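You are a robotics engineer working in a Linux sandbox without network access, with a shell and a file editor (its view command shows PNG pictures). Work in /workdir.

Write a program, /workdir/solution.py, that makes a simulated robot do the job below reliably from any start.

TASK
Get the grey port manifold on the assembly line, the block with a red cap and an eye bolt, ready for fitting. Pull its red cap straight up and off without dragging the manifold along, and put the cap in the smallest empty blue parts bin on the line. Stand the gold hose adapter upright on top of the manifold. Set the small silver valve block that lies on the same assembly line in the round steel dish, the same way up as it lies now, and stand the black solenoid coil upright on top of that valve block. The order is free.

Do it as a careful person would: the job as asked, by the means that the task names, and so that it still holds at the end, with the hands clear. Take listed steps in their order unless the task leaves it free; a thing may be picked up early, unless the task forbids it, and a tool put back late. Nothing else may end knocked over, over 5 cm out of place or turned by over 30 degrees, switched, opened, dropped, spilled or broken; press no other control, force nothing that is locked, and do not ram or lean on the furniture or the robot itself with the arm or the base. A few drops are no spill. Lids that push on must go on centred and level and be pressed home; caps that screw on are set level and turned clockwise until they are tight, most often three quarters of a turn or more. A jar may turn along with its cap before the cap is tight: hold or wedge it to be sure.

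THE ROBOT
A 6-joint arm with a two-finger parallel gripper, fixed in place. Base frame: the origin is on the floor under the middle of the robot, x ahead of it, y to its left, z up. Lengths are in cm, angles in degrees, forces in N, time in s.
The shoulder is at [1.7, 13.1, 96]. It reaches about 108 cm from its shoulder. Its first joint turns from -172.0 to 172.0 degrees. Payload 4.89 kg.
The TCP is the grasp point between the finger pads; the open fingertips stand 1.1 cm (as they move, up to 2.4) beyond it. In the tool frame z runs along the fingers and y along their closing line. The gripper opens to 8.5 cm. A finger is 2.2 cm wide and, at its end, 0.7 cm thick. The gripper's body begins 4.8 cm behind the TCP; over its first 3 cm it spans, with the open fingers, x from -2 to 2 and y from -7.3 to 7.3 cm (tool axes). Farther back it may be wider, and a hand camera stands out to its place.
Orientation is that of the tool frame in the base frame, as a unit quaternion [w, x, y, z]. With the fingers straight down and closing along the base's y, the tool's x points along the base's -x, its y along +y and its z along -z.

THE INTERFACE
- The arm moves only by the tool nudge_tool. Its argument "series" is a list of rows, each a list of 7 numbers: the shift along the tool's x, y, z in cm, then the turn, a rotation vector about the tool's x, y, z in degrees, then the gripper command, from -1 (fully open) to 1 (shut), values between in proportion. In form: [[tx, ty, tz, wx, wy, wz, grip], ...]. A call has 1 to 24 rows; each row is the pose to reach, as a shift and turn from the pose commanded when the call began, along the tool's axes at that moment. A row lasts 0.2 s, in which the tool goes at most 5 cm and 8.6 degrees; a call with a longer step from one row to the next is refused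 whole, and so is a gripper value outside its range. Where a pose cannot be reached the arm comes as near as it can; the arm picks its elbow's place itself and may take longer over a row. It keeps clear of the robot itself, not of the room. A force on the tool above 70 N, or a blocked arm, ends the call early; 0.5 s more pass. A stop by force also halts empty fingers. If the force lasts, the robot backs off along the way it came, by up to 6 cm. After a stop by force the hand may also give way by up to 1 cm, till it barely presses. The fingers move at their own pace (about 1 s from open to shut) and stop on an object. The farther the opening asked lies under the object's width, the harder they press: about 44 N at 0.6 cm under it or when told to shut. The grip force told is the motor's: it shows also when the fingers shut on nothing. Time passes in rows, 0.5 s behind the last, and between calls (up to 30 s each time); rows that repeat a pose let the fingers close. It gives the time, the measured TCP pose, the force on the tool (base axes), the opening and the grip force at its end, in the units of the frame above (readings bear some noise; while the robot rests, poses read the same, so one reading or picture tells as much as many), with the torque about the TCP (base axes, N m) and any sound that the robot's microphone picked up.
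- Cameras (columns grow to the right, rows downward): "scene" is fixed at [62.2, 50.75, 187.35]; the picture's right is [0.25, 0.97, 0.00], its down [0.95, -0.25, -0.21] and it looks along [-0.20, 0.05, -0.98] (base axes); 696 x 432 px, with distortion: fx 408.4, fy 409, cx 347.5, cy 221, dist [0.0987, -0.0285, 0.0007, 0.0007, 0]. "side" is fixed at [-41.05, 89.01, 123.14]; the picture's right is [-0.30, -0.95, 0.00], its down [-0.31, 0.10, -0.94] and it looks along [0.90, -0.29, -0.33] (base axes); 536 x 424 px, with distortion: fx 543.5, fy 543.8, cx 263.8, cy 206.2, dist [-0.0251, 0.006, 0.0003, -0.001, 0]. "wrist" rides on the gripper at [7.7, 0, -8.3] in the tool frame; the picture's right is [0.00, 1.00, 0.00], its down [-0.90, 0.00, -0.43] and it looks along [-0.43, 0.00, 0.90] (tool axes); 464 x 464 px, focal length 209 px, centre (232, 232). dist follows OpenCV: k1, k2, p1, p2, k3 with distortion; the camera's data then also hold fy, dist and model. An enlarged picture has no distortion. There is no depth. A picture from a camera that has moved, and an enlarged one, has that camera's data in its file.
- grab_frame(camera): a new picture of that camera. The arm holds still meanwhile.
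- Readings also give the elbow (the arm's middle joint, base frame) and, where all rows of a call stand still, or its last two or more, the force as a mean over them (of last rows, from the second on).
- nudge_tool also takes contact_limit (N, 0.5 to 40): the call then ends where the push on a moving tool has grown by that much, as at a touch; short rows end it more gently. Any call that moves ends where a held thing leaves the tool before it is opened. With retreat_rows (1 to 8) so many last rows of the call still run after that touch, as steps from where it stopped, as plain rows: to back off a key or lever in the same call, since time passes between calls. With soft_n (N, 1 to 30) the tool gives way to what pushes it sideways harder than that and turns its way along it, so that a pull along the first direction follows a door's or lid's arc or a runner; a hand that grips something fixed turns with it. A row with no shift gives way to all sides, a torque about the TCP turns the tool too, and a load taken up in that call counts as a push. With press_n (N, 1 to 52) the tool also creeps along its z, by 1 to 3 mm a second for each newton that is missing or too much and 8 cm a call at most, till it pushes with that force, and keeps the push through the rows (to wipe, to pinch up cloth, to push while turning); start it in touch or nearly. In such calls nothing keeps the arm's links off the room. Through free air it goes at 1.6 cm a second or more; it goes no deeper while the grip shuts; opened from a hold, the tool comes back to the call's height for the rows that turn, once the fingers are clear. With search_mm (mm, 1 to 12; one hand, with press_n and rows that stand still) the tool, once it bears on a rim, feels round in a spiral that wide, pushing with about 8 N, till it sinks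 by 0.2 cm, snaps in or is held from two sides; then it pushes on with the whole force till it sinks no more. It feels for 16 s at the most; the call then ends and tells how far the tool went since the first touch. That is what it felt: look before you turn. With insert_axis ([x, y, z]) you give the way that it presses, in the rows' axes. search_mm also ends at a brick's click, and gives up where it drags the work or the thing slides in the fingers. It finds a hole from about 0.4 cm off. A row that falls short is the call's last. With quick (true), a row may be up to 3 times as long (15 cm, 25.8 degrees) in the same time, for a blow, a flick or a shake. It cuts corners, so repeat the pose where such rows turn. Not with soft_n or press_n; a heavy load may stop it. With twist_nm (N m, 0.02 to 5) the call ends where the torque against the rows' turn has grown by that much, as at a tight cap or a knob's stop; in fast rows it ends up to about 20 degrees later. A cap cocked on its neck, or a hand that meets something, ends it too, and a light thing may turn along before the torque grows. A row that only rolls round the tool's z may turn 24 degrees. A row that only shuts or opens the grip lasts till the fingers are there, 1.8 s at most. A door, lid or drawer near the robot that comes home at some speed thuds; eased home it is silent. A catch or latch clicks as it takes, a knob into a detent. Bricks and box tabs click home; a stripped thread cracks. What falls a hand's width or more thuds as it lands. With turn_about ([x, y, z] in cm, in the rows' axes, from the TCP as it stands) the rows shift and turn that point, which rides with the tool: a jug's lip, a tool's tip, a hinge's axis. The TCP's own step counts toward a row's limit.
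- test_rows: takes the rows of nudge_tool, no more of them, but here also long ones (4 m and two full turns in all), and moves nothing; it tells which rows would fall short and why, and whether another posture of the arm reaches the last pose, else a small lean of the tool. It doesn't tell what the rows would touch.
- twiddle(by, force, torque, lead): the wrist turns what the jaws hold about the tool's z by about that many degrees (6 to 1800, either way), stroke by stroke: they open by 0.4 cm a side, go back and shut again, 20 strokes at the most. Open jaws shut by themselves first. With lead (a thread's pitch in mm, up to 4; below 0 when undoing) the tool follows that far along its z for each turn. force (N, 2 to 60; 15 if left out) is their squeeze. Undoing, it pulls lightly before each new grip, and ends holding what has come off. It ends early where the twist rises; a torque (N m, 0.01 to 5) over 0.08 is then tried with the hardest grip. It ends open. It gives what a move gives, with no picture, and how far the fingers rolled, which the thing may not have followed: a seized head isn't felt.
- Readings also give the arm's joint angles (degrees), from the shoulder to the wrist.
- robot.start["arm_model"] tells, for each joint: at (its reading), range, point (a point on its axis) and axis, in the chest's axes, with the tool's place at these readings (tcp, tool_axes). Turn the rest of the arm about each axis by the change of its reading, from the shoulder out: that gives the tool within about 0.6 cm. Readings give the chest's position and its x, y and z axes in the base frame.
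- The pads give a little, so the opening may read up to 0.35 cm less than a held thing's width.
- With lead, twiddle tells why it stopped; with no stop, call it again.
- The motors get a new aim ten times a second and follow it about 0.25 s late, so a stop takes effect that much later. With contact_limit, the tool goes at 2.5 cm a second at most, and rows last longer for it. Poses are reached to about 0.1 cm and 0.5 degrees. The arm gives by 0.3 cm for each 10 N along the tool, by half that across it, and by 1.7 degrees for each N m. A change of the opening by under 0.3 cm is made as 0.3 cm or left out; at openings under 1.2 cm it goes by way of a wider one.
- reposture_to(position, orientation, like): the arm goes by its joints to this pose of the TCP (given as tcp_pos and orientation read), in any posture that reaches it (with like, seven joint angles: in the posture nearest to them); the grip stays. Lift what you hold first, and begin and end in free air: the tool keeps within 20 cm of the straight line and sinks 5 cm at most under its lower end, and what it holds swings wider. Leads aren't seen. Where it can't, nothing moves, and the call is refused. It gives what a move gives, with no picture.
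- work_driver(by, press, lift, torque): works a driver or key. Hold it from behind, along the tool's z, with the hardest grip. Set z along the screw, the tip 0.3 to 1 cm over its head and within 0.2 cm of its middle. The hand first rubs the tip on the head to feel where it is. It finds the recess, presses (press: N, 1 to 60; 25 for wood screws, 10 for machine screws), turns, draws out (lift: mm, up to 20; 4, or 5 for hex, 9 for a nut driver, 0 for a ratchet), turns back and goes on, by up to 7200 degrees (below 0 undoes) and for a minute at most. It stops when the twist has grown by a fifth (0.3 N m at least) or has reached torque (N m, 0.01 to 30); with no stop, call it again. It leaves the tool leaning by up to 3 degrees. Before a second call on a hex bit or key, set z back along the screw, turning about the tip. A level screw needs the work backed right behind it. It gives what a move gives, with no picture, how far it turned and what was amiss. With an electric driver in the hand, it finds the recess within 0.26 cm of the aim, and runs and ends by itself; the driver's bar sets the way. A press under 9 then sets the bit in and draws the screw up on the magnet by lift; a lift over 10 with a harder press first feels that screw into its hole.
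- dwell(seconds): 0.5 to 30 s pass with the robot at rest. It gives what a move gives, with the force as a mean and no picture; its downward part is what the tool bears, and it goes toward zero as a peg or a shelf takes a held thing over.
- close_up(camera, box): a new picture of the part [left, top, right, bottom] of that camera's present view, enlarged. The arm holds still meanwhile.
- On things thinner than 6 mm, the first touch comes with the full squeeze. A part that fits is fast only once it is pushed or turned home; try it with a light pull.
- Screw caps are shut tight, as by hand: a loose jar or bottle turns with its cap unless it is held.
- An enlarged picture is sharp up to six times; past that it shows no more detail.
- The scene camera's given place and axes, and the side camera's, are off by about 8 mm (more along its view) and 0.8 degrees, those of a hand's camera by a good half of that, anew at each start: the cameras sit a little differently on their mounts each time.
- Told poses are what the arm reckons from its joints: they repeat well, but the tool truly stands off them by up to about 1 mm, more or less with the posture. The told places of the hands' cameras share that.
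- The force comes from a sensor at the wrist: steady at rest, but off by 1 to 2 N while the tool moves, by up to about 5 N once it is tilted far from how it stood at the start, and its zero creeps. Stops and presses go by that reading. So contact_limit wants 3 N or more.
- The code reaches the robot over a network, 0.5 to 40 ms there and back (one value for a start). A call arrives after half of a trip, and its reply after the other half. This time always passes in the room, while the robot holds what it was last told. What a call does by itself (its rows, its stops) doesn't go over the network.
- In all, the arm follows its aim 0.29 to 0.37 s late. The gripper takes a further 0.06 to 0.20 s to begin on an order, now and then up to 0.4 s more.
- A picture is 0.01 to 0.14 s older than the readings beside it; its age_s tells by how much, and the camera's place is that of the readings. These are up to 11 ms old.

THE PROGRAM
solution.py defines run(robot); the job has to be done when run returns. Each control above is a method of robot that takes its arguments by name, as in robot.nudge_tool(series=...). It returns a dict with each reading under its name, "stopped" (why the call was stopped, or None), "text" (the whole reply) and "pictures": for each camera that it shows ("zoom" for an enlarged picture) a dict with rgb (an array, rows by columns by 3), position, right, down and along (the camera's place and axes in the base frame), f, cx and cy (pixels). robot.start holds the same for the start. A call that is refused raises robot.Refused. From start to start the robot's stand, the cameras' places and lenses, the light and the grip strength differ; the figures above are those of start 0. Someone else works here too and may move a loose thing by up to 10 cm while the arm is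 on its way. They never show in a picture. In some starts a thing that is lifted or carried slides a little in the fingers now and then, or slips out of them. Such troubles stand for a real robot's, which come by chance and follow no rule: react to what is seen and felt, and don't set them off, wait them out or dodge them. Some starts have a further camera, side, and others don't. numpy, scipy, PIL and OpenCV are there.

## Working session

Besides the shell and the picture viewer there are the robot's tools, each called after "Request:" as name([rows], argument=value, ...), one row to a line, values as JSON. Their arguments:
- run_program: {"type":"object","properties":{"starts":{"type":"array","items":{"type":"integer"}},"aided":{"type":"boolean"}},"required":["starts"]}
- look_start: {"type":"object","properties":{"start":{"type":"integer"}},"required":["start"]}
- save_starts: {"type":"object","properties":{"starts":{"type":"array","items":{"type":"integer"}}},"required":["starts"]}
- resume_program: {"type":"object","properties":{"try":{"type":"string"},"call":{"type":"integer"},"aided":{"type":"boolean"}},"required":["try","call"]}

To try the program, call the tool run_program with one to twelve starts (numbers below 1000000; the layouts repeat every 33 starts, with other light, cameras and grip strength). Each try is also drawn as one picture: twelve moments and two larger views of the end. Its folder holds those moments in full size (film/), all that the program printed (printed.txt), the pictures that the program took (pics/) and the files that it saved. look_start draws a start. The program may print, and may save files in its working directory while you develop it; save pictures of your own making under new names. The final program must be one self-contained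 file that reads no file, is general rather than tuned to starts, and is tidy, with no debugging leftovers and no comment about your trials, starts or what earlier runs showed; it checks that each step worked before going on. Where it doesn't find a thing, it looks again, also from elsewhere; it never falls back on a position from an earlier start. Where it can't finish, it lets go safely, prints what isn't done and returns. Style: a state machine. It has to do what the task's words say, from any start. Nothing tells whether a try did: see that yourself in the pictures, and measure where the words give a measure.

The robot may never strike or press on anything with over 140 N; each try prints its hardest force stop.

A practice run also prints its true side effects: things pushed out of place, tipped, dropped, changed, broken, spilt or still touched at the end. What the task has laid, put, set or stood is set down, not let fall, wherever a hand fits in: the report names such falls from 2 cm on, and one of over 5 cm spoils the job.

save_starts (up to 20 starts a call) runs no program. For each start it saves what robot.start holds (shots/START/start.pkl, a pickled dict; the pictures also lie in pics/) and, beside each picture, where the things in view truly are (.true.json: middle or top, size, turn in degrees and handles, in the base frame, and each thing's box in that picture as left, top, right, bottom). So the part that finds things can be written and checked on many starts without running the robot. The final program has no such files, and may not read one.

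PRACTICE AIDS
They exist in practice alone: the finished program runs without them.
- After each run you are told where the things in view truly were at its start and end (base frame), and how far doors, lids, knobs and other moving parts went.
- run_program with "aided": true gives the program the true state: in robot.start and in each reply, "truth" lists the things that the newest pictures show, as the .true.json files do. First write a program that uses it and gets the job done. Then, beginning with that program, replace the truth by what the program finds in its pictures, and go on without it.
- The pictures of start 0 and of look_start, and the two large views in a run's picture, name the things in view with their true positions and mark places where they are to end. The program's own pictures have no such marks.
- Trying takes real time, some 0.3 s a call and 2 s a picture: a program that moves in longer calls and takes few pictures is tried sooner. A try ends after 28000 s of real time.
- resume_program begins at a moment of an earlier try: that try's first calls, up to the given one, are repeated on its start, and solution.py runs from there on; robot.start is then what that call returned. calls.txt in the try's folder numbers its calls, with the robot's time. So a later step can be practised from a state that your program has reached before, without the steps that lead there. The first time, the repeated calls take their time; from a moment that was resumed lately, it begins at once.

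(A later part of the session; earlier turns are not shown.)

```bash
cd /workdir; cat src/a_head.py src/b_models.py
```

```text
"""Ready the port manifold, and stack the valve block and its coil in the steel dish.

Things are found by fitting simple solid models to the edges and colours in the wrist camera's
pictures. Grasps and paths are chosen by their clearance from what was found, and a state machine
runs the job. Lengths are in cm, angles in degrees, and poses are 4x4 matrices in the base frame.
"""
import functools
import itertools
from collections import Counter
from dataclasses import dataclass, field
from enum import Enum, auto

import cv2
import numpy as np
from scipy.ndimage import gaussian_filter1d
from scipy.optimize import least_squares
from scipy.spatial import ConvexHull
from scipy.spatial.transform import Rotation

X, Y, Z = np.eye(3)


class Trouble(Exception):
    """A step did not work as planned."""


# ---------------------------------------------------------------------------------- geometry

def norm(v):
    return np.linalg.norm(v, axis=-1)


def unit(v):
    return v / np.maximum(norm(v), 1e-12)[..., None]


def turn(axis, degrees):
    return cv2.Rodrigues(np.radians(np.asarray(axis, float) * degrees))[0]


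def turn_vector(rotation):
    return Rotation.from_matrix(rotation).as_rotvec(degrees=True)


def angle(a, b):
    return np.degrees(np.arctan2(norm(np.cross(a, b)), a @ b))


def swing(a, b):
    """The smallest rotation that takes direction a to b."""
    return turn(unit(np.cross(a, b) + 1e-9 * np.roll(a, 1)), angle(a, b))


def heading(v):
    return np.degrees(np.arctan2(v[1], v[0]))


def wrapped(degrees):
    return (degrees + 180) % 360 - 180


def frame(rotation=np.eye(3), position=(0, 0, 0)):
    pose = np.eye(4)
    pose[:3, :3], pose[:3, 3] = rotation, position
    return pose


def inverse(pose):
    return frame(pose[:3, :3].T, -pose[:3, :3].T @ pose[:3, 3])


def apply(pose, points):
    return np.asarray(points, float) @ pose[:3, :3].T + pose[:3, 3]


def shifted(pose, shift):
    return frame(pose[:3, :3], pose[:3, 3] + shift)


def spun(pose, rotation, centre):
    return frame(rotation, centre - rotation @ centre) @ pose


def apart(a, b):
    """The distance and the angle between two poses."""
    return norm(a[:3, 3] - b[:3, 3]), norm(turn_vector(a[:3, :3].T @ b[:3, :3]))


def lattice(xs, ys, zs):
    return np.stack(np.meshgrid(xs, ys, zs, indexing="ij"), axis=-1).reshape(-1, 3).astype(float)


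def circle(radius, sides=14, centre=(0, 0)):
    a = np.arange(sides) * 2 * np.pi / sides
    return np.c_[np.cos(a), np.sin(a)] * radius + centre


def rectangle(length, width, corner=0.0, steps=3):
    """Outline of a rectangle whose corners are rounded in so many straight steps."""
    arc = np.linspace(0, np.pi / 2, steps + 1)
    quarter = np.c_[np.cos(arc), np.sin(arc)] * corner + [length / 2 - corner, width / 2 - corner]
    half = np.vstack([quarter, quarter[::-1] * (-1, 1)])
    return np.vstack([half, -half])


def loft(*layers, axes=(0, 1, 2)):
    """Corner points of outlines stacked at given heights: (outline, height), ..."""
    points = np.vstack([np.c_[outline, np.full(len(outline), z)] for outline, z in layers])
    return points[:, axes]


class Solid:
    """A convex piece of a thing."""

    def __init__(self, points, colour="grey"):
        self.colour = colour
        self.hull = hull = ConvexHull(points)
        self.corners = hull.points[hull.vertices]
        self.triangles = hull.points[hull.simplices]
        self.planes = np.unique(hull.equations.round(4), axis=0)

    def edges(self):
        """Yields the two ends of each edge and the normals of the two faces that meet in it."""
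        normals = self.hull.equations[:, :3]
        for i, neighbours in enumerate(self.hull.neighbors):
            for k, j in enumerate(neighbours):
                if j > i and normals[i] @ normals[j] < 0.9999:
                    yield (*np.delete(self.triangles[i], k, axis=0), normals[i], normals[j])

    def skin(self):
        """Its corners, and points about a centimetre apart all over its faces."""
        weights = np.array([(i, j, 10 - i - j) for i in range(11) for j in range(11 - i)]) / 10
        points = (weights @ self.triangles).reshape(-1, 3)
        return np.vstack([self.corners, points[np.unique(points // 1.2, True, axis=0)[1]]])

    def distance(self, points):
        """How far the points lie outside (a lower bound), or, if negative, inside."""
        return (points @ self.planes[:, :3].T + self.planes[:, 3]).max(axis=1)

    def crossed(self, starts, ends):
        """Which of the segments run through the solid."""
        height = starts @ self.planes[:, :3].T + self.planes[:, 3]
        rate = (ends - starts) @ self.planes[:, :3].T
        at = -height / np.where(np.abs(rate) < 1e-9, 1e-9, rate)
        enter = np.where(rate <= -1e-9, at, 0).max(axis=1, initial=0)
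        leave = np.where(rate > -1e-9, at, 1).min(axis=1, initial=1)
        return enter < leave


# ---------------------------------------------------------------------------------- the things

COLOURS = ("red", "gold", "blue", "black")


@dataclass
class Mark:
    """A round hole or spot in a face."""
    centre: tuple
    normal: np.ndarray
    radius: float
    colour: str = "grey"


@dataclass
class Pinch:
    """A place where the finger pads can close on a thing."""
    point: tuple
    axis: np.ndarray
    width: float
    depth: float = 1.6      # how far the fingertips go past the point; this centres the pads on it


@dataclass(eq=False)
class Model:
    """A thing's shape in its own frame, whose origin is the middle of its foot."""
    name: str
    solids: list
    marks: list = ()
    pinches: list = ()
    body: list = ()         # the pieces with which it touches things, if not its solids
    deck: float = None      # the height at which other things stand in it or on it
    ups: tuple = (Z,)       # its directions that may point up, as far as they differ to the eye
    period: int = 360       # the turn after which it looks the same; 0 if it is round
    likeness: int = 360     # the turn after which it looks much the same
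    spacing: float = 0.25   # between the points of its edges
    slack: float = 0.11     # how far its edges may lie from the true ones

    def __post_init__(self):
        self.body = self.body or self.solids
        self.corners = np.vstack([solid.corners for solid in self.body])
        self.skin = np.vstack([solid.skin() for solid in self.solids])
        self.middle = Z * self.corners[:, 2].max() / 2
        self.radius = norm(self.corners - self.middle).max()
        whole = Solid(self.corners - self.middle)
        normals, offsets = whole.planes[:, :3], whole.planes[:, 3:]
        self.sides = normals[whole.distance(-offsets * normals) < 0.003]    # it can rest on these
        edges, patches = [], []
        for index, solid in enumerate(self.solids):
            for a, b, left, right in solid.edges():
                count = int(norm(b - a) / self.spacing + 0.6)
                edges += [(a + (b - a) * (k + 0.5) / count, unit(b - a), left, right,
                           unit(left + right), index, solid.colour) for k in range(count)]
            if solid.colour in COLOURS:
                patches += [(triangle.mean(axis=0), plane[:3], index, COLOURS.index(solid.colour))
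                            for triangle, plane in zip(solid.triangles, solid.hull.equations)]
        for mark in self.marks:
            centre, u = np.array(mark.centre, float), np.roll(mark.normal, 1)
            index = np.argmin([abs(solid.distance(centre[None])[0]) for solid in self.solids])
            for c, s in circle(1.0, max(8, int(2 * np.pi * mark.radius / self.spacing))):
                outward = c * u + s * np.cross(mark.normal, u)
                edges.append((centre + mark.radius * outward, np.cross(mark.normal, outward),
                              mark.normal, mark.normal, outward, index, mark.colour))
        self.edges = [np.array(column) for column in zip(*edges)]
        self.patches = [np.array(column) for column in zip(*patches)]

    def rested(self, up, yaw=0):
        """Its pose when it rests on the origin with about that one of its directions up."""
        rotation = turn(Z, yaw) @ swing(-self.sides[np.argmin(self.sides @ up)], Z)
        position = -rotation @ self.middle
        position[2] = -(self.corners @ rotation[2]).min()
        return frame(rotation, position)

    def settled(self, pose, floor):
        """The pose of resting on a floor of that height that comes nearest to this one."""
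        up = pose[2, :3]
        yaw = turn_vector(pose[:3, :3] @ self.rested(up)[:3, :3].T)[2]
        return shifted(self.rested(up, yaw), (*apply(pose, self.middle)[:2], floor))

    def stances(self, ups=(Z,)):
        """Its poses of rest on the origin, with these directions up, that differ to the eye."""
        return [self.rested(up, yaw) for up in ups
                for yaw in range(0, max(self.period, 1) if up[2] else 360, 15)]

    def lookalikes(self, pose):
        """The poses, this one among them, in which its main piece fills much the same space."""
        size = np.ptp(self.solids[0].corners, axis=0)
        return [pose @ spun(np.eye(4), rotation, self.middle)
                for rotation in Rotation.create_group("O").as_matrix()
                if norm(np.abs(rotation) @ size - size) < 0.3
                and (self.pinches or rotation[2, 2] > 0.9)]

    def turns(self, up):
        """How many quarter turns in the fingers it takes from that direction up to upright."""
        direct = any(abs(pinch.axis @ up) + abs(pinch.axis[2]) < 0.3 for pinch in self.pinches)
        return round(angle(up, Z) / 90) + (not direct)


def hollow(foot, rim, height, deck):
    """The floor and the walls of a vessel with these outlines."""
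    sides = [[k - 1, k] for k in range(len(rim))]
    return [Solid(loft((foot, 0), (foot, deck)))] + [
        Solid(loft((foot[s], 0), (0.9 * foot[s], 0), (rim[s], height), (0.85 * rim[s], height)))
        for s in sides]


def round_pinches(height, width):
    return [Pinch((0, 0, height), np.append(axis, 0), width, 1.0) for axis in circle(1.0, 24)[:12]]


def bin_solids(length, width, height):
    rim, lip = rectangle(length, width, 1.0), height - 0.9
    foot = rectangle(length - 0.75 * height, width - 0.75 * height, 0.8)
    return [loft((rim, lip), (rim, height)), loft((foot, 0), (0.88 * rim, lip))]


def bin_model(length, width, height):
    foot = rectangle(length - 0.6 * height, width - 0.6 * height, steps=0)
    return Model("parts bin", [Solid(p, "blue") for p in bin_solids(length, width, height)],
                 body=hollow(foot, rectangle(length, width, steps=0), height, BIN_FLOOR),
                 deck=BIN_FLOOR, period=180, spacing=0.5, slack=0.35)


BIN_FLOOR = 0.3
EYE, PORT = (-3.3, 0.0), np.array([3.0, 0.0, 5.6])  # the manifold's eye bolt and its capped port

MANIFOLD = Model("manifold", [
    Solid(loft((rectangle(12, 9, 0.7), 0), (rectangle(11.9, 8.9, 0.7), 5.6))),
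    Solid(loft((circle(1.3, centre=EYE), 5.6), (circle(0.8, centre=EYE), 6.6))),
    Solid(loft(*[(circle(r, 16, (EYE[0], 8.95)), y)
                 for r, y in ((2.1, -0.55), (2.5, -0.25), (2.5, 0.25), (2.1, 0.55))],
               axes=(0, 2, 1))),
], deck=5.6, spacing=0.4)

CAP = Model("red cap", [
    Solid(loft((circle(1.65), 0), (circle(1.65), 0.35)), "red"),
    Solid(loft((circle(1.33), 0.35), (circle(1.24), 2.2)), "red"),
], pinches=round_pinches(1.4, 3.3) + [Pinch((0, 0, 1.1), Z, 2.2, 1.0)],
    ups=(Z, -Z, Y), period=0, spacing=0.2)

ADAPTER = Model("hose adapter", [
    Solid(loft((circle(1.53, 6), 0), (circle(1.53, 6), 1.1)), "gold"),
    Solid(loft((circle(1.0), 1.1), (circle(1.0), 3.05), (circle(0.68), 3.8)), "gold"),
], [Mark((0, 0, 3.8), Z, 0.5)], round_pinches(2.5, 2.1), ups=(Z, -Z, Y), period=60, spacing=0.15)

COIL = Model("solenoid coil", [
    Solid(loft(*[(rectangle(side, side, 0.7), z)
                 for side, z in ((4.15, 0), (4.4, 0.13), (4.4, 5.07), (4.15, 5.2))]), "black"),
    Solid(loft((rectangle(2.8, 2.8, 0.15, 1), -2.2), (rectangle(2.7, 2.7, 0.15, 1), -3.38),
               axes=(0, 2, 1)) + 2.8 * Z),
], pinches=[Pinch((0, 0, 2.6), X, 4.4), Pinch((0, -0.6, 2.6), Y, 5.6), Pinch((0, 0, 2.6), Z, 5.2)],
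    ups=(Z, X, Y, -Y), likeness=90)

HOUSING = Solid(loft((rectangle(7, 5, 0.3, 1), 0), (rectangle(7, 5, 0.3, 1), 5)))
BORES = [(x, 0, 0.57, "black") for x in (-1.3, 1.3)] + [
    (x, y, 0.3, "grey") for x in (-2.7, 2.7) for y in (-1.7, 1.7)]

BLOCK = Model("valve block", [HOUSING] + [
    Solid(loft(*[(circle(1.2, 6, (0, 2.6)), end * x) for x in (3.5, 4.15)], axes=(2, 0, 1)), colour)
    for end, colour in ((-1, "gold"), (1, "black"))
], [Mark((x, y, z), normal, *looks) for x, y, *looks in BORES for z, normal in ((0, -Z), (5, Z))],
    [Pinch((0, 0, 2.5), axis, 5.0) for axis in (Y, Z)],
    body=[HOUSING], deck=5.0, ups=(Z, Y, X, -X), likeness=180)

DISH = Model("steel dish", [Solid(loft((circle(6.6, 32), 0), (circle(7.4, 32), 4.15)))],
             [Mark((0, 0, 1.4), Z, 6.28)], body=hollow(circle(6.8, 16), circle(7.6, 16), 4.2, 1.4),
             deck=1.4, period=0, spacing=0.4, slack=0.15)


# ---------------------------------------------------------------------------------- the hand

FULL_OPENING, FINGER_WIDTH = 8.5, 2.2
THROAT = 4.7    # how far in from the fingertips a wide thing can go before it meets the linkage
FINGERS_DOWN = np.diag([-1.0, 1.0, -1.0])


def hand_rotation(yaw, tilt, roll=0.0):
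    """Fingers down, the camera behind them as seen along the yaw, the wrist tilted back."""
    return turn(Z, yaw) @ turn(Y, -tilt) @ turn(X, roll) @ FINGERS_DOWN


def hand_angles(poses):
    """Yaw, tilt and roll of the hand, for one pose or for many."""
    x, y, z = (poses[..., :3, :3] @ FINGERS_DOWN).T
    return np.array([heading(x), np.degrees(np.arcsin(x[2].clip(-1, 1))), heading((z[2], y[2]))])


def fingertip(opening):
    """How far the fingertips stand beyond the TCP: they swing forward as they shut."""
    return 5.715 * np.sqrt(1 - (0.645 - (FULL_OPENING - opening) / 11.43) ** 2) - 3.27


@functools.lru_cache(None)
def hand_model(opening):
    """Fingers, linkage, body, wrist and, last, the camera, in the tool frame."""
    y, z = opening / 2, fingertip(opening)
    crank = (6.2 - 0.08 * (FULL_OPENING - opening), -8.7 + 0.28 * (FULL_OPENING - opening))

    def link(half_width, *joints):
        outline = np.vstack([circle(0.55, 8, joint) for joint in joints])
        return loft((outline, -half_width), (outline, half_width), axes=(2, 0, 1))

    finger = [lattice((-FINGER_WIDTH / 2, FINGER_WIDTH / 2), (y, y + 0.75), (z - 3.75, z)),
              link(1.35, (y + 0.9, z - 2.2), (y + 0.75, z - 4.45), (y + 2.55, z - 5.1)),
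              link(1.95, (y + 0.75, z - 4.45), (1.3, -7.75)),
              link(1.35, (y + 2.55, z - 5.1), crank)]
    body = [loft((rectangle(4.0, 5.0), -4.8), (rectangle(4.0, 7.8), -6.7), (circle(3.9, 12), -10)),
            loft((circle(3.9, 12), -10), (circle(4.2, 12), -18)),
            loft((circle(5.5, 6), -18), (circle(5.5, 6), -30)),
            lattice((-6.2, -3.5), (-1.8, 1.8), (-12.0, -8.3)),
            lattice(*[(-1.4, 1.4)] * 3) @ turn(Y, -25).T + (8.3, 0, -9.6)]
    return Model("hand", [Solid(p) for p in finger + [f * (1, -1, 1) for f in finger] + body],
                 spacing=9)
```

```bash
cd /workdir; cat src/c_vision.py src/e_scene.py
```

```text
# ---------------------------------------------------------------------------------- seeing

DIRECTIONS = 8      # of edges, told apart in a search
GOOD_FIT = 0.62     # the score from which a thing counts as seen where it is expected
SURE_FIT = 0.85     # the score from which it counts as seen anywhere


def unscreened(points, eye, screens):
    """Which points have none of the screens between them and the eye."""
    seen = np.ones(len(points), bool)
    for pose, solids in screens:
        local, origin = apply(inverse(pose), points), apply(inverse(pose), eye)
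        local += 0.15 * unit(origin - local)
        for solid in solids:
            seen &= ~solid.crossed(local, origin)
    return seen


class View:
    """One picture, with its camera and with the screens: posed solids that may hide things."""

    def __init__(self, picture, mount=np.eye(4), screens=()):
        self.told = frame(np.c_[picture["right"], picture["down"], picture["along"]],
                          picture["position"])
        self.mount, self.screens = mount, screens
        self.focal, self.centre = picture["f"], np.array([picture["cx"], picture["cy"]]) - 0.5
        rgb = cv2.GaussianBlur(picture["rgb"].astype(np.float32), (0, 0), 0.7)
        self.size = np.array(rgb.shape[1::-1])
        self.tone, light = np.log(rgb + 20), rgb.mean(axis=2)
        r, g, b = np.moveaxis(rgb / (rgb.sum(axis=2, keepdims=True) + 25), 2, 0)
        red = np.minimum(r - g - 0.15, r - b + 0.15) / 0.15
        strengths = {"red": red,
                     "gold": np.minimum((np.minimum(g, r - 0.04) - b - 0.05) / 0.1, 2 - red),
                     "blue": (b - r - 0.08) / 0.16,
                     "black": (0.55 - light / np.percentile(light, 90)) / 0.3}
        self.colour = np.clip(np.dstack([strengths[c] for c in COLOURS]), 0, 1).astype(np.float32)

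    @property
    def camera(self):
        return self.told @ self.mount

    @property
    def eye(self):
        return self.camera[:3, 3]

    def project(self, points):
        local = apply(inverse(self.camera), points)
        return local[..., :2] / np.maximum(local[..., 2:], 1e-3) * self.focal + self.centre

    def ray(self, pixel):
        return unit(self.camera[:3, :3] @ np.append(pixel - self.centre, self.focal))

    def sees(self, points):
        """Which points lie in the picture with no screen before them."""
        pixels = self.project(points)
        inside = ((pixels >= 2) & (pixels < self.size - 3)).all(axis=-1)
        return inside & unscreened(points, self.eye, self.screens)

    @staticmethod
    def sample(image, pixels):
        return cv2.remap(image, np.clip(pixels, -9, 9999).astype(np.float32), None,
                         cv2.INTER_LINEAR, borderMode=cv2.BORDER_REPLICATE)

    def blobs(self, colour, least):
        """The pixels of each patch of a colour, the largest first."""
        mask = (self.colour[..., COLOURS.index(colour)] > 0.5).astype(np.uint8)
        count, labels, stats, _ = cv2.connectedComponentsWithStats(mask)
        blobs = [np.argwhere(labels == k)[:, ::-1] for k in range(1, count) if stats[k, 4] >= least]
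        return sorted(blobs, key=len, reverse=True)

    def features(self, tolerance):
        """For each pixel: the edges within the tolerance, by direction, and then its colours."""
        dx, dy = (cv2.Sobel(self.tone, -1, *order) / 8 for order in ((1, 0), (0, 1)))
        energy = (dx * dx + dy * dy).mean(axis=2)
        twice = np.arctan2((-2 * dx * dy).mean(axis=2), (dy * dy - dx * dx).mean(axis=2))
        disc = cv2.getStructuringElement(cv2.MORPH_ELLIPSE, (2 * tolerance + 1,) * 2)
        strength = energy / (energy + 0.018 ** 2)
        edges = [cv2.dilate(strength * np.cos(twice - a).clip(0) ** 2, disc)
                 for a in np.arange(DIRECTIONS) * 2 * np.pi / DIRECTIONS]
        edges = np.dstack([cv2.blur(edge, (3, 3)) for edge in edges])
        return np.dstack([edges - 0.6 * edges.mean(axis=2, keepdims=True), self.colour])


def unhidden(model, points, owner, eye):
    """Which of the model's points are not behind another part of it, seen from the eye."""
    seen = np.ones(len(points), bool)
    for index, solid in enumerate(model.solids):
        seen &= (owner == index) | ~solid.crossed(points + 0.03 * unit(eye - points), eye)
    return seen


def outline(model, pose, eye):
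    """The model's edges that show from the eye: points, tangents, outward directions, and the
    index of the colour that ends at each, or -1."""
    points, tangents, left, right, outward, owner, colours = model.edges
    eye = apply(inverse(pose), eye)
    sight = unit(eye - points)
    facing = np.c_[(left * sight).sum(axis=1), (right * sight).sum(axis=1)] > 0.02
    bend = (left * right).sum(axis=1)
    border = (facing.sum(axis=1) == 1) | (facing[:, 0] & (bend > 0.9999))
    crease = facing.all(axis=1) & (bend < 0.55) & (colours != "blue")
    seen = (border | crease) & unhidden(model, points, owner, eye)
    colour = (colours[:, None] == COLOURS) @ np.arange(1, len(COLOURS) + 1) - 1
    for index, solid in enumerate(model.solids):
        if solid.colour in COLOURS:
            backed = solid.crossed(points + 0.05 * outward, points - 30 * sight) & (owner != index)
            seen &= ~(border & backed & (colours == solid.colour))
    return (apply(pose, points[seen]), tangents[seen] @ pose[:3, :3].T,
            outward[seen] @ pose[:3, :3].T, np.where(border, colour, -1)[seen])


def tints(model, pose, eye):
    """Points on the model's coloured faces that show from the eye, and their colours' indices."""
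    if not model.patches:
        return np.zeros((0, 3)), np.zeros(0, int)
    points, normals, owner, colours = model.patches
    eye = apply(inverse(pose), eye)
    seen = ((normals * unit(eye - points)).sum(axis=1) > 0.3) & unhidden(model, points, owner, eye)
    return apply(pose, points[seen]), colours[seen]


class EdgeMatch:
    """The edges that a picture has near the outline of a model at a pose."""

    def __init__(self, view, model, pose, reach):
        points, tangents, outward, colour = outline(model, pose, view.eye)
        seen = view.sees(points) & view.sees(points + 0.15 * outward)
        self.count = seen.sum()
        self.share, self.usable = self.count / max(len(seen), 1), self.count >= 8
        if not self.usable:
            return
        self.points, colour = points[seen], colour[seen]
        pixels = view.project(self.points)
        slope = np.dstack([view.project(self.points + 0.01 * a) - pixels for a in (X, Y, Z)]) * 100
        along = unit(np.einsum("nij,nj->ni", slope, tangents[seen]))
        across = along[:, ::-1] * (1, -1)
        across *= np.sign(np.einsum("ni,nij,nj->n", across, slope, outward[seen]) + 1e-9)[:, None]
        gradient = np.einsum("ni,nij->nj", across, slope)
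        scale = norm(gradient)[:, None]
        self.gradient, self.pixel = unit(gradient), 1 / np.median(scale)

        step = max(0.7 * self.pixel, 0.02)
        offsets = np.arange(-int(reach / step) - 4, int(reach / step) + 5) * step
        lines = pixels[:, None] + offsets[:, None] * (across * scale)[:, None]
        sideways = (along * scale)[:, None] * max(self.pixel, 0.04)

        def slopes(image):
            profile = sum(view.sample(image, lines + k * sideways) for k in range(-2, 3)) / 5
            return gaussian_filter1d(profile, 1.0, axis=1, order=1)

        plain = np.sqrt((slopes(view.tone) ** 2).mean(axis=2)) / 0.012
        tinted = -slopes(view.colour)[np.arange(len(colour)), :, colour] / 0.06
        glossy = (colour == COLOURS.index("black"))[:, None]    # it pales at a grazing angle
        response = np.where((colour >= 0)[:, None], np.maximum(tinted, glossy * plain / 2), plain)
        before, here, after = response[:, :-2], response[:, 1:-1], response[:, 2:]
        peak = (here > before) & (here >= after) & (here > 0)
        fine = 0.5 * (before - after) / np.minimum(before - 2 * here + after, -1e-6)
        self.offsets = offsets[1:-1] + np.where(peak, fine, 0) * step
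        self.strength = np.where(peak, here ** 2 / (here ** 2 + 1), 0)

    def pull(self, expected, spread):
        """For each point, the offset of its likely edge, and how far to trust that."""
        spread = max(spread, 0.7 * self.pixel)
        weights = self.strength * np.exp(-0.5 * ((self.offsets - expected[:, None]) / spread) ** 2)
        total = weights.sum(axis=1) + 1e-9
        return (weights * self.offsets).sum(axis=1) / total, total / (total + 0.2)


@dataclass
class Fit:
    pose: np.ndarray
    score: float    # how much of what should show of the model does, 0 to 1
    share: float    # how much of its outline is in view
    count: int      # how many points of its outline are in view

    @property
    def evidence(self):
        """Of two good fits, this favours the one that explains more."""
        return (self.score - 0.5) * self.count


def rate(views, model, pose):
    """How well the views bear out the model at the pose."""
    scores, shares, count = [], [], 0
    for view in views:
        match, score = EdgeMatch(view, model, pose, model.slack + 0.1), 0.0
        if match.usable:
            near = np.abs(match.offsets) < max(model.slack, 1.1 * match.pixel)
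            score = np.minimum(1, 1.5 * (match.strength * near).max(axis=1)).mean()
            points, colours = tints(model, pose, view.eye)
            seen = view.sees(points)
            if seen.sum() >= 3:
                values = view.sample(view.colour, view.project(points[seen])[None])[0]
                score *= min(1, (values[np.arange(seen.sum()), colours[seen]] > 0.4).mean() / 0.8)
        scores.append(score)
        shares.append(match.share)
        count += match.count
    return Fit(pose, np.dot(scores, shares) / (sum(shares) + 1e-9), np.mean(shares), count)


RESTING = (3, 3, 0, 0, 0, 30)
UPRIGHT = (3, 3, 3, 0, 0, 30)
FREE = (3, 3, 3, 30, 30, 30)
MOUNT_PLAY = (0.5, 0.5, 0.5, 0.6, 0.6, 0.6)


def fit(views, model, pose, play=RESTING, axes=np.eye(3), reach=0.8, calibrate=False):
    """Draws the model onto the edges in the views. The play says how far it may shift along and
    turn about the axes. To calibrate, the camera's mount is fitted too, and set in the views."""
    play = np.r_[play, np.multiply(MOUNT_PLAY, calibrate)] + 1e-4
    play[[3, 4, 5, 9, 10, 11]] *= np.pi / 180
    prior, gone = np.diag(play ** -2.0), np.zeros(12)
    if model.period == 0:
        spin = pose[:3, 2] @ axes
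        prior[3:6, 3:6] += 1e6 * np.outer(spin, spin)
    for spread in np.geomspace(reach / 2, model.slack / 2, 9 if calibrate else 5):
        middle, terms = apply(pose, model.middle), []
        for view in views:
            match = EdgeMatch(view, model, pose, 2.5 * spread)
            if match.usable:
                g, points, lens = match.gradient, match.points, view.camera[:3, :3]
                terms.append((match, np.c_[g @ axes, np.cross(points - middle, g) @ axes,
                                           -g @ lens, -np.cross(points - view.eye, g) @ lens]))
        step = np.zeros(12)
        for _ in range(5):
            matrix, vector = prior.copy(), -prior @ gone
            for match, rows in terms:
                offset, trust = match.pull(rows @ step, spread)
                weighted = rows.T * trust / (0.1 + spread) ** 2
                matrix += weighted @ rows
                vector += weighted @ offset
            step = np.linalg.solve(matrix, vector)
        gone += step
        pose = shifted(spun(pose, turn(axes @ step[3:6], 180 / np.pi), middle), axes @ step[:3])
        if calibrate:
            for view in views:
                view.mount = view.mount @ frame(turn(step[9:], 180 / np.pi), step[6:9])
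    return rate(views, model, pose)


def search(view, model, stances, places, keep=6):
    """The likeliest poses of the model, in any of the stances at any of the places."""
    places = places[view.sees(places + model.middle)]
    if not len(places):
        return []
    features = view.features(max(1, round(0.4 * view.focal / np.median(norm(places - view.eye)))))
    tiles, found = np.unique(places // 12, axis=0, return_inverse=True)[1].ravel(), []
    for tile, stance in itertools.product(range(tiles.max() + 1), stances):
        here = places[tiles == tile]
        pose, shifts = shifted(stance, here.mean(axis=0)), here - here.mean(axis=0)

        def mean_feature(points, channels):
            some = np.linspace(0, len(points) - 1, min(len(points), 60)).astype(int)
            pixels = view.project(points[some] + shifts[:, None]).round().clip(0, view.size - 1)
            columns, rows = pixels.astype(int).T
            return features[rows, columns, channels[some, None]].mean(axis=0)

        points, tangents, _, _ = outline(model, pose, view.eye)
        slant = heading((view.project(points + 0.05 * tangents) - view.project(points)).T)
        score = mean_feature(points, (slant * DIRECTIONS / 180).round().astype(int) % DIRECTIONS)
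        points, colours = tints(model, pose, view.eye)
        if len(points) >= 3:
            score *= 0.3 + 0.9 * mean_feature(points, DIRECTIONS + colours)
        found.append((score.max(), shifted(pose, shifts[score.argmax()])))
    best = []
    for _, pose in sorted(found, key=lambda entry: -entry[0]):
        gaps = (apart(pose, other) for other in best)
        if len(best) < keep and all(shift > 1.5 or twist > 25 for shift, twist in gaps):
            best.append(pose)
    return best


# ---------------------------------------------------------------------------------- the line

OVERHANG, HEADROOM = 3.5, 6.9   # machinery may stick out this far over the belt, from this height
LITTER = 2.0                    # flat things of up to this height may lie about on the belt
TOUCH = 1000.0                  # the cost of running into something


@dataclass(eq=False)
class Thing:
    model: Model
    pose: np.ndarray = None     # None until it has been found
    astray: bool = False        # if so, its pose is only a guess

    @property
    def centre(self):
        return apply(self.pose, self.model.middle)

    @property
    def foot(self):
        return apply(self.pose, self.model.corners)[:, 2].min()

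    def floor(self, points):
        """The height of its deck where that is under or over the points, and elsewhere 0."""
        if self.model.deck is None or self.pose[2, 2] < 0.95:
            return np.zeros(len(points))
        local = apply(inverse(self.pose), points) * (1, 1, 0) + (self.model.deck - 0.1) * Z
        within = np.any([solid.distance(local) < 0 for solid in self.model.solids], axis=0)
        return within * (self.pose[2, 3] + self.model.deck)

    def bears(self, other):
        return other is not self and abs(self.floor(other.centre[None])[0] - other.foot) < 0.7


class Line:
    """The free strip of the belt, between its front edge and the machinery, and the things on it.
    In its frame, x runs across from the front edge, y runs along, and z is up from the belt."""

    def __init__(self, views, manifold):
        steps = np.arange(-55, 55, 0.5)
        offsets, shape = lattice(steps, steps, [0]), (len(steps), len(steps))
        points, around = manifold.pose[:3, 3] + offsets, np.abs(norm(offsets) - 11) < 3
        seen, bare = np.zeros((2, len(points)), bool)
        for view in views:
            visible = view.sees(points)
            tone = view.sample(view.tone, view.project(points).reshape(*shape, 2)).reshape(-1, 3)
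            beside = tone[visible & around]
            tone -= np.median(beside[beside.sum(axis=1) >= np.median(beside.sum(axis=1))], axis=0)
            seen |= visible
            bare |= visible & (np.abs(tone.mean(axis=1)) < 0.25) & (np.ptp(tone, axis=1) < 0.07)

        def profile(cells, yaw):
            return np.histogram(offsets[cells] @ turn(Z, yaw)[:, 0], np.arange(-50, 50.5, 1))[0]

        yaws = heading(manifold.centre) + np.arange(-90, 90, 0.5)
        self.facing = max(yaws, key=lambda yaw: (profile(bare, yaw) ** 2).sum())
        covered = profile(bare, self.facing) < 0.5 * profile(seen, self.facing)
        front, back = -covered[:50][::-1].argmax(), covered[50:].argmax()
        if min(-front, back) < 4:
            raise Trouble("the belt cannot be made out")
        self.across = turn(Z, self.facing)[:, 0]
        self.pose = frame(turn(Z, self.facing), manifold.pose[:3, 3] + front * self.across)
        self.depth, self.things = back - front, [manifold]

        roomy = cv2.blur(bare.reshape(shape).astype(np.float32), (19, 19))[::6, ::6] > 0.97
        bays = apply(inverse(self.pose), points.reshape(*shape, 3)[::6, ::6][roomy])
        self.bays = bays[(bays[:, 0] > 6) & (bays[:, 0] < self.depth - 10)]

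    def screens(self, but):
        return [(thing.pose, thing.model.body) for thing in self.things if thing is not but]

    def relocate(self, thing, pose):
        """Notes where a thing is now; what rests on it has gone along."""
        for other in self.things:
            if thing.bears(other):
                self.relocate(other, pose @ inverse(thing.pose) @ other.pose)
        thing.pose, thing.astray = pose, False

    def floor(self, points, but=None):
        """The height at which a thing would rest at each point: on the belt or on another thing."""
        floors = [thing.floor(points) for thing in self.things if thing is not but]
        return np.max([np.full(len(points), self.pose[2, 3]), *floors], axis=0)

    def places(self, point, reach, but=None):
        """Spots round the point where a thing may rest."""
        steps = np.arange(-reach, reach, 0.6)
        local = lattice(steps, steps, [0])
        local = local[norm(local) < reach] + apply(inverse(self.pose), point)
        places = apply(self.pose, local[(local[:, 0] > -1) & (local[:, 0] < self.depth + 10)])
        places[:, 2] = self.floor(places, but)
        return places

    def gaps(self, points, but, margin):
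        """How near the points come to each part of the things that they come near to at all."""
        gaps = []
        for thing in self.things:
            near = points[norm(points - thing.centre) < thing.model.radius + margin]
            if len(near) and thing is not but:
                near = apply(inverse(thing.pose), near)
                gaps += [solid.distance(near).min() for solid in thing.model.body]
        return gaps

    def cost(self, points, but, margin):
        """Grows as the points come within the margin of the machinery, the belt or a thing."""
        across, _, height = apply(inverse(self.pose), points).T
        machinery = [(self.depth - across).min(),
                     np.maximum(self.depth - OVERHANG - across, HEADROOM - height).min()]
        gaps = self.gaps(points, but, margin)
        shortfall = np.maximum(margin - np.array([*machinery, height.min(), *gaps]), 0)
        sweeping = 0.2 * np.maximum(LITTER - height, 0).sum()
        grazing = 15 * max(0, min(margin, 0.7) - min(gaps, default=margin))
        touching = min([height.min(), *gaps]) < 0.1
        return shortfall @ shortfall + sweeping + grazing + TOUCH * touching


def measure_bin(views, centre, belt):
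    """The blue bin near the centre, shaped to its silhouettes, or None if they fit no bin."""
    directions, sightings = circle(1.0, 24).T, []
    for view in views:
        blobs = view.blobs("blue", 0.02 * view.size.prod())
        if blobs:
            blob = blobs[np.argmin([norm(b.mean(axis=0) - view.project(centre)) for b in blobs])]
            sightings.append((view, (blob @ directions).max(axis=0)))
    if not sightings:
        return None

    def pose_of(guess):
        return frame(turn(Z, guess[2]), (guess[0], guess[1], belt))

    def misfit(guess):
        corners = apply(pose_of(guess), np.vstack(bin_solids(*guess[3:])))
        return np.hstack([((view.project(corners) @ directions).max(axis=0) - extents)
                          * norm(centre - view.eye) / view.focal for view, extents in sightings])

    bounds = ([-np.inf] * 3 + [8, 8, 3], np.inf)
    results = [least_squares(misfit, (*centre[:2], yaw, 20, 15, 7), bounds=bounds,
                             loss="soft_l1", f_scale=0.1) for yaw in (0, 45, 90, 135)]
    best = min(results, key=lambda result: result.cost)
    return Thing(bin_model(*best.x[3:]), pose_of(best.x)) if np.abs(best.fun).mean() < 0.5 else None


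def looks_empty(views, parts_bin):
    """Whether nothing but blue shows through the bin's mouth."""
    x, y, height = parts_bin.model.corners.max(axis=0) - (1.5, 1.5, 0)
    mouth = apply(parts_bin.pose, lattice(np.arange(-x, x, 0.25), np.arange(-y, y, 0.25), [height]))
    colours = [v.sample(v.colour, v.project(mouth)[None])[0, v.sees(mouth)] for v in views]
    blue = np.vstack(colours)[:, COLOURS.index("blue")]
    return len(blue) > len(mouth) / 2 and (blue < 0.3).mean() < 0.02
```

```bash
cd /workdir; cat src/f_plan.py; cat dev/t20.py dev/wrap.py dev/ev.py dev/ed.py
```

```text
# ---------------------------------------------------------------------------------- planning

STAND_OFF = 10.0                        # from how far the hand comes in, and how far it backs off
TAKING_SPARE, LEAVING_SPARE = 2.8, 1.8  # how much wider than a thing the fingers are opened


@dataclass
class Goals:
    """Poses at which a thing may be set down, in the frame of its carrier, and their costs."""
    carrier: object     # a thing, or the line itself
    local: np.ndarray
    costs: np.ndarray

    def __post_init__(self):
        self.local, self.costs = np.reshape(self.local, (-1, 4, 4)), np.array(self.costs)

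    @property
    def poses(self):
        return self.carrier.pose @ self.local


@dataclass(eq=False)
class Job:
    """To set one thing down in or on another, its carrier."""
    words: str
    thing: Thing
    carrier: Thing
    spots: list             # where to, in the carrier's frame; the first is the best
    leeway: float           # how far from there it may end
    upright: bool = True
    yaw_step: int = 15
    after: "Job" = None     # what has to be done first
    set_down: bool = False  # whether the hand has let go of it there
    done: bool = False      # whether it has then been seen there
    checked: bool = False   # whether that was since the hand last handled anything
    setbacks: int = 0
    stalls: int = 0         # how often it could not even be begun
    detours: list = field(default_factory=list)     # where the thing lay that was only re-laid

    def in_place(self):
        middle = apply(inverse(self.carrier.pose), self.thing.centre)
        return (self.carrier.bears(self.thing) and norm(middle[:2] - self.spots[0]) < self.leeway
                and (angle(self.thing.pose[:3, 2], Z) < 6 or not self.upright))

    def goals(self):
        up = Z if self.upright else self.thing.pose[2, :3]
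        stances = [self.thing.model.rested(up, yaw) for yaw in range(0, 360, self.yaw_step)]
        pairs = list(itertools.product(stances, np.array(self.spots)))
        return Goals(self.carrier,
                     [shifted(stance, (*spot, self.carrier.model.deck)) for stance, spot in pairs],
                     [0.3 * norm(spot - self.spots[0]) for _, spot in pairs])


@dataclass
class Grasp:
    hold: np.ndarray    # the thing's pose in the tool frame
    width: float

    def tool(self, pose):
        return pose @ inverse(self.hold)


def backed(tool, distance):
    return shifted(tool, -distance * tool[:3, 2])


class Planner:
    """Chooses viewpoints, grasps and routes that keep the arm and its load clear."""

    LOOKS = [(0, 10), (55, 5), (-55, 5), (0, 35), (100, 0), (-100, 0), (0, -10), (40, 30),
             (-40, 30)]     # the hand's yaw, from facing the line, and its tilt

    def __init__(self, arm, line):
        self.arm, self.line = arm, line

    def reachable(self, *poses):
        """Whether the arm gets to these poses, its middle wrist joint keeping off the belt."""
        for tool in poses:
            sideways = np.cross(Z, tool[:3, 3])
            wrist = backed(tool, 24)[:3, 3] + 10 * unit(np.cross(sideways, tool[:3, 2]))
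            if wrist[2] < self.line.pose[2, 3] + 9:
                return False
        return self.arm.can_follow(*poses)

    def accessible(self, tool):
        """Whether the arm can come in to the pose from above, and so leave it again."""
        outside = backed(tool, STAND_OFF)
        return self.reachable(shifted(outside, 10 * Z), outside, tool)

    def hand_cost(self, tool, opening, but=None, margin=1.5):
        return self.line.cost(apply(tool, hand_model(round(opening, 1)).skin), but, margin)

    def hidden(self, thing, tool):
        """How much of the thing's outline other things hide from the camera."""
        eye = (tool @ self.arm.lens)[:3, 3]
        points = outline(thing.model, thing.pose, eye)[0]
        return 1 - unscreened(points, eye, self.line.screens(thing)).mean()

    def viewpoints(self, point, distance, thing=None):
        """Hand poses from which the camera sees the point, or the thing there, from that far."""
        for yaw, tilt in self.LOOKS:
            aimed = self.arm.aimed(point, distance, self.line.facing + yaw, tilt)
            for tool in (shifted(aimed, -out * self.line.across) for out in range(0, 13, 2)):
                if self.hand_cost(tool, FULL_OPENING) < 0.5:
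                    if (not thing or self.hidden(thing, tool) < 0.55) and self.reachable(tool):
                        yield tool
                    break

    def awkwardness(self, tools):
        yaw, tilt, roll = hand_angles(tools)
        yaw = wrapped(yaw - self.line.facing)
        too_far = (np.abs(yaw) > 140) | (np.abs(tilt) > 72) | (np.abs(roll) > 40)
        return (yaw / 80) ** 2 + ((tilt - 5) / 30) ** 2 + (roll / 10) ** 2 + TOUCH * too_far

    def access_cost(self, tool, width, spare, thing):
        """The cost of coming in to the pose, and of closing and opening the fingers there."""
        opening = min(width + spare, FULL_OPENING)
        return self.hand_cost(tool, width, thing, margin=0.4) + sum(
            self.hand_cost(backed(tool, back), opening, thing, margin)
            for back, margin in ((0, 1.0), (2.5, 1.8), (5, 1.8), (STAND_OFF, 1.8)))

    def grasps(self, thing):
        """Yields the ways to take the thing where it is, each with its cost."""
        floor = max(thing.foot, self.line.pose[2, 3])
        for pinch, sign, tilt in itertools.product(thing.model.pinches, (1, -1), range(-70, 55, 5)):
            axis, point = sign * thing.pose[:3, :3] @ pinch.axis, apply(thing.pose, pinch.point)
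            rotation = hand_rotation(heading(axis) - 90, tilt)
            rotation = swing(rotation[:, 1], axis) @ rotation
            tip = fingertip(pinch.width)
            tool = backed(frame(rotation, point), tip - pinch.depth)
            tips = lattice(*np.outer((FINGER_WIDTH, pinch.width), (-0.5, 0.5)), [tip])
            inmost = apply(inverse(tool) @ thing.pose, thing.model.corners)[:, 2].min()
            tool[2, 3] += max(0, floor + 0.4 - apply(tool, tips)[:, 2].min(),
                              (tip - inmost - THROAT) / max(-tool[2, 2], 0.3))
            cost = self.awkwardness(tool) + norm(pinch.point[:2])
            if cost < TOUCH:
                yield cost, Grasp(inverse(tool) @ thing.pose, pinch.width)

    def parking(self, thing, shunned=()):
        """Goals on roomy, bare belt nearby, where the thing is as close to upright as can be."""
        model, line, bays = thing.model, self.line, []
        for bay in line.bays:
            spot = apply(line.pose, bay + Z)
            room = min([18, *line.gaps(spot[None], thing, 18)])
            if room >= 8 and all(norm(spot - place) > 7 for place in shunned):
                bays.append((0.05 * norm(spot - thing.centre) - 0.3 * (room - 18), bay))
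        bays = sorted(bays, key=lambda entry: entry[0])[:12:3]
        poses, costs = [], []
        for (cost, bay), up, yaw in itertools.product(bays, (Z, X, -X, Y, -Y), range(0, 360, 15)):
            poses.append(shifted(model.rested(up, yaw), bay))
            crosswise = abs(poses[-1][0, 2])    # the hand has more room to tilt along the belt
            costs.append(cost + 20 * model.turns(up) + 10 * crosswise)
        return Goals(line, poses, costs)

    def goal_costs(self, thing, grasp, goals):
        tools = grasp.tool(goals.poses)
        turned = hand_angles(tools)[0] - hand_angles(grasp.tool(thing.pose))[0]
        return goals.costs + self.awkwardness(tools) + np.abs(wrapped(turned)) / 120

    def best_goal(self, thing, grasp, goals, bound=TOUCH):
        """The cheapest goal for the thing, thus held, and its cost, if that is under the bound."""
        poses, costs, best = goals.poses, self.goal_costs(thing, grasp, goals), None
        for index in np.argsort(costs)[:60]:
            if costs[index] >= bound:
                break
            tool = grasp.tool(poses[index])
            cost = costs[index] + self.access_cost(tool, grasp.width, LEAVING_SPARE, thing)
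            if cost < bound and self.accessible(tool):
                best, bound = poses[index], cost
        return best, bound

    def transfer(self, thing, goals, failed, bound=TOUCH):
        """The best grasp that serves both to take the thing and to set it down at some goal, and
        its cost, if under the bound. It is to be unlike the hand's poses in tries that failed."""
        options, best = [], None
        for cost, grasp in self.grasps(thing):
            tool = grasp.tool(thing.pose)
            least = self.goal_costs(thing, grasp, goals).min(initial=TOUCH)
            if least < TOUCH:
                cost += self.access_cost(tool, grasp.width, TAKING_SPARE, thing)
                for shift, twist in (apart(tool, other) for other in failed):
                    cost += 4 * max(0, 1 - shift / 2 - twist / 40)
                options.append((cost + least, cost, grasp, tool))
        for least, cost, grasp, tool in sorted(options, key=lambda option: option[0])[:100]:
            if least < bound:
                cost += 4 * self.hidden(thing, tool)
                goal, extra = self.best_goal(thing, grasp, goals, bound - cost)
                if goal is not None and self.accessible(tool):
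                    best, bound = grasp, cost + extra
        return best, bound

    def route(self, goal, load=None):
        """Waypoints to the goal, or None: out from the machinery if need be, up, over and down."""
        start, skin = self.arm.pose, hand_model(round(self.arm.opening, 1)).skin
        if load:
            skin = np.vstack([skin, apply(inverse(start) @ load.pose, load.model.skin)])
        best, bound = None, TOUCH
        detours = itertools.product((0, 3, 5, 7, 10), (0, 1.5, 3, 4.5, 7, 10, 15))
        for out, rise in sorted(detours, key=sum):
            height, cost = max(start[2, 3], goal[2, 3]) + rise, 0.5 * (out + rise)
            aside = shifted(start, -out * self.line.across)
            way = [aside, *(shifted(p, (height - p[2, 3]) * Z) for p in (aside, goal)), goal]
            for pose in stepping([start, *way], 2.0):
                if cost < bound:
                    cost += self.line.cost(apply(pose, skin), load, margin=2.0)
            if cost < bound and self.reachable(*way):
                best, bound = way, cost
        return best
import re,glob,numpy as np,collections
T=collections.defaultdict(list);F=collections.defaultdict(list)
for f in sorted(glob.glob('runs/01[6-9]_*/events.txt')+glob.glob('runs/02[0-9]_*/events.txt')):
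    on=False; best=collections.defaultdict(dict)
    for l in open(f):
        if l.startswith('['): on=' survey ' in l
        m=re.match(r'\s+fit\[(\d+)\] (.*) v1 s (\S+) sh (\S+) ev (\S+) .* err \[(.*?)\]',l)
        if on and m:
            e=np.linalg.norm(np.array(m[6].split(),float)[:2]); s=float(m[3]); sh=float(m[4])
            k=(m[2],e<1.5); best[k][int(m[1])]=max(best[k].get(int(m[1]),0),s*(sh>0.7))
    for (n,ok),d in best.items():
        (T if ok else F)[n].append((max(d.values()),d[min(d)]))
for n in T:
    print(n,'true best',np.sort([a for a,b in T[n]])[:12],'rough',np.sort([b for a,b in T[n]])[:12]); print('   false',np.sort([a for a,b in F[n]])[::-1][:12])


# ======== development recorder (not part of the final program)
import pickle, time, traceback
np.set_printoptions(precision=2, suppress=True, linewidth=200)
LOG = []; EV = []; TRUTH = {}; CUR = {}
TN = {'manifold':'port manifold','red cap':'port cap','hose adapter':'hose adapter','solenoid coil':'new solenoid coil','valve block':'valve block','steel dish':'steel parts dish','parts bin':'parts bin'}
def ev(*a): EV.append(' '.join(str(x) for x in a))
class Rec:
    def __init__(s, robot):
        s.r = robot; s.start = robot.start; s.Refused = robot.Refused; s.n = 0; s.t = 0; s.note(robot.start); LOG.append(('start', {}, robot.start, ''))
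    def note(s, d):
        for t in d.get('truth') or []:
            if 'size' in t: TRUTH[t['name']] = t
    def __getattr__(s, name):
        def f(**kw):
            if 'HOOK' in globals(): kw = HOOK(s, name, kw) or kw
            d = getattr(s.r, name)(**kw); s.n += 1; s.note(d); s.t = d.get('time_s', s.t)
            if name == 'nudge_tool': d = dict(d, pictures={})
            LOG.append((name, kw, d, CUR.get('state')))
            if d.get('stopped'): ev(f'  [{s.n}] stop: {d["stopped"][:70]} tcp {d["tcp_pos"]} F {d["contact_force"]}')
            return d
        return f
def err(model, pose):
    t = TRUTH.get(TN[model.name])
    if not t: return ''
    c = apply(pose, model.middle + (np.array([0, -0.6, 0]) if model is COIL else 0)) if model is not MANIFOLD else apply(pose, (0, 0, 2.8))
    return f"err {c - t['centre']} dyaw {wrapped(heading(pose[:3,0]) - t['yaw']):.0f} ttilt {t['tilt']}"
_fit = fit
def fit(views, model, pose, *a, **k):
    r = _fit(views, model, pose, *a, **k)
    ev(f"    fit[{len(LOG)-1}] {model.name} v{len(views)} s {r.score:.2f} sh {r.share:.2f} ev {r.evidence:.0f} at {r.pose[:3,3]} yaw {heading(r.pose[:3,0]):.0f} tilt {angle(r.pose[:3,2],Z):.0f} {err(model, r.pose)}")
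    return r
_rate = rate
def rate(views, model, pose):
    r = _rate(views, model, pose)
    import sys
    who = sys._getframe(1).f_code.co_name
    if who in ('check_carrier', 'regauge'): ev(f"    rate[{len(LOG)-1}] {who} {model.name} s {r.score:.2f} sh {r.share:.2f} {err(model, pose)}")
    return r
def run(robot):
    rec = Rec(robot); m = Mission(rec); CUR['m'] = m
    def wrap(name):
        f = getattr(m, name)
        def g():
            CUR['state'] = name; ev(f'[{rec.n}] t={rec.t} cpu={time.process_time()-t0:.0f} {name} {m.job.thing.model.name if m.job else ""} tcp {m.arm.pose[:3,3]} ang {hand_angles(m.arm.pose).round(0)} w {m.arm.opening} F {m.arm.force}')
            try: return f()
            except Exception as e:
                ev('  !!', repr(e)); raise
            finally:
                if name == 'map_line' and m.line: ev('  line', m.line.pose[:3,3], 'facing', round(m.line.facing,1), 'depth', m.line.depth, 'bays', len(m.line.bays))
                if name == 'calibrate': ev('  mount', m.arm.mount[:3,3], turn_vector(m.arm.mount[:3,:3]))
                if name == 'choose_bin' and m.bin: ev('  bin', np.ptp(m.bin.model.corners,axis=0), m.bin.pose[:3,3], heading(m.bin.pose[:3,0]), 'spots', np.array(m.blue_spots).round(0).tolist())
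        setattr(m, name, g)
    for s in State:
        if hasattr(m, s.name.lower()): wrap(s.name.lower())
    t0 = time.process_time()
    try: m.run()
    except Exception:
        ev(traceback.format_exc()); print(traceback.format_exc()[-600:])
    finally:
        ev(f'end t={rec.t} calls {rec.n} pics {sum(bool(l[2].get("pictures")) for l in LOG)} cpu {time.process_time()-t0:.0f}')
        open('events.txt', 'w').write('\n'.join(EV) + '\n'); pickle.dump(LOG, open('log.pkl', 'wb'))
# ev.py run-prefix : compact summary of the runs
import sys,glob,re
for d in sorted(glob.glob(f'/workdir/runs/{sys.argv[1]}_start*'),key=lambda d:int(d.split('start')[1])):
    L=open(d+'/events.txt').read().split('\n'); o=[]; state=''; mins={}
    for l in L:
        m=re.match(r'\[(\d+)\] t=\S+ cpu=\d+ (\w+)',l)
        if m: state=m[2]
        if l.startswith(('  line','  bin')): o.append(re.sub(r' spots.*','',re.sub(r'\s+',' ',l))[:60])
        if l.startswith('  !!') or 'Traceback' in l: o.append('\n    '+state+l[:110])
        if 'stop:' in l and 'as much as' not in l: o.append('\n    '+state+l[:150])
        if l.startswith('end'): o.append(l)
        m=re.match(r'\s+fit\[(\d+)\] (.*) v1 s (\S+) sh (\S+)',l)
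        if m and state in('locate','approach'):
            k=m[2].split()[-1]; mins[k]=min(mins.get(k,(9,0)),(float(m[3]),int(m[1])))
    print(d.split('/')[-1],'|'.join(o)); print('     min',' '.join(f'{k}:{v[0]}@{v[1]}' for k,v in mins.items()))
def sub(p,a,b):
    p='/workdir/src/'+p; s=open(p).read(); assert s.count(a)>=1,(p,a); open(p,'w').write(s.replace(a,b))
def cut(p,a,b,new):
    p='/workdir/src/'+p; s=open(p).read(); i=s.index(a); j=s.index(b,i) if b else len(s); open(p,'w').write(s[:i]+new+s[j:])
```

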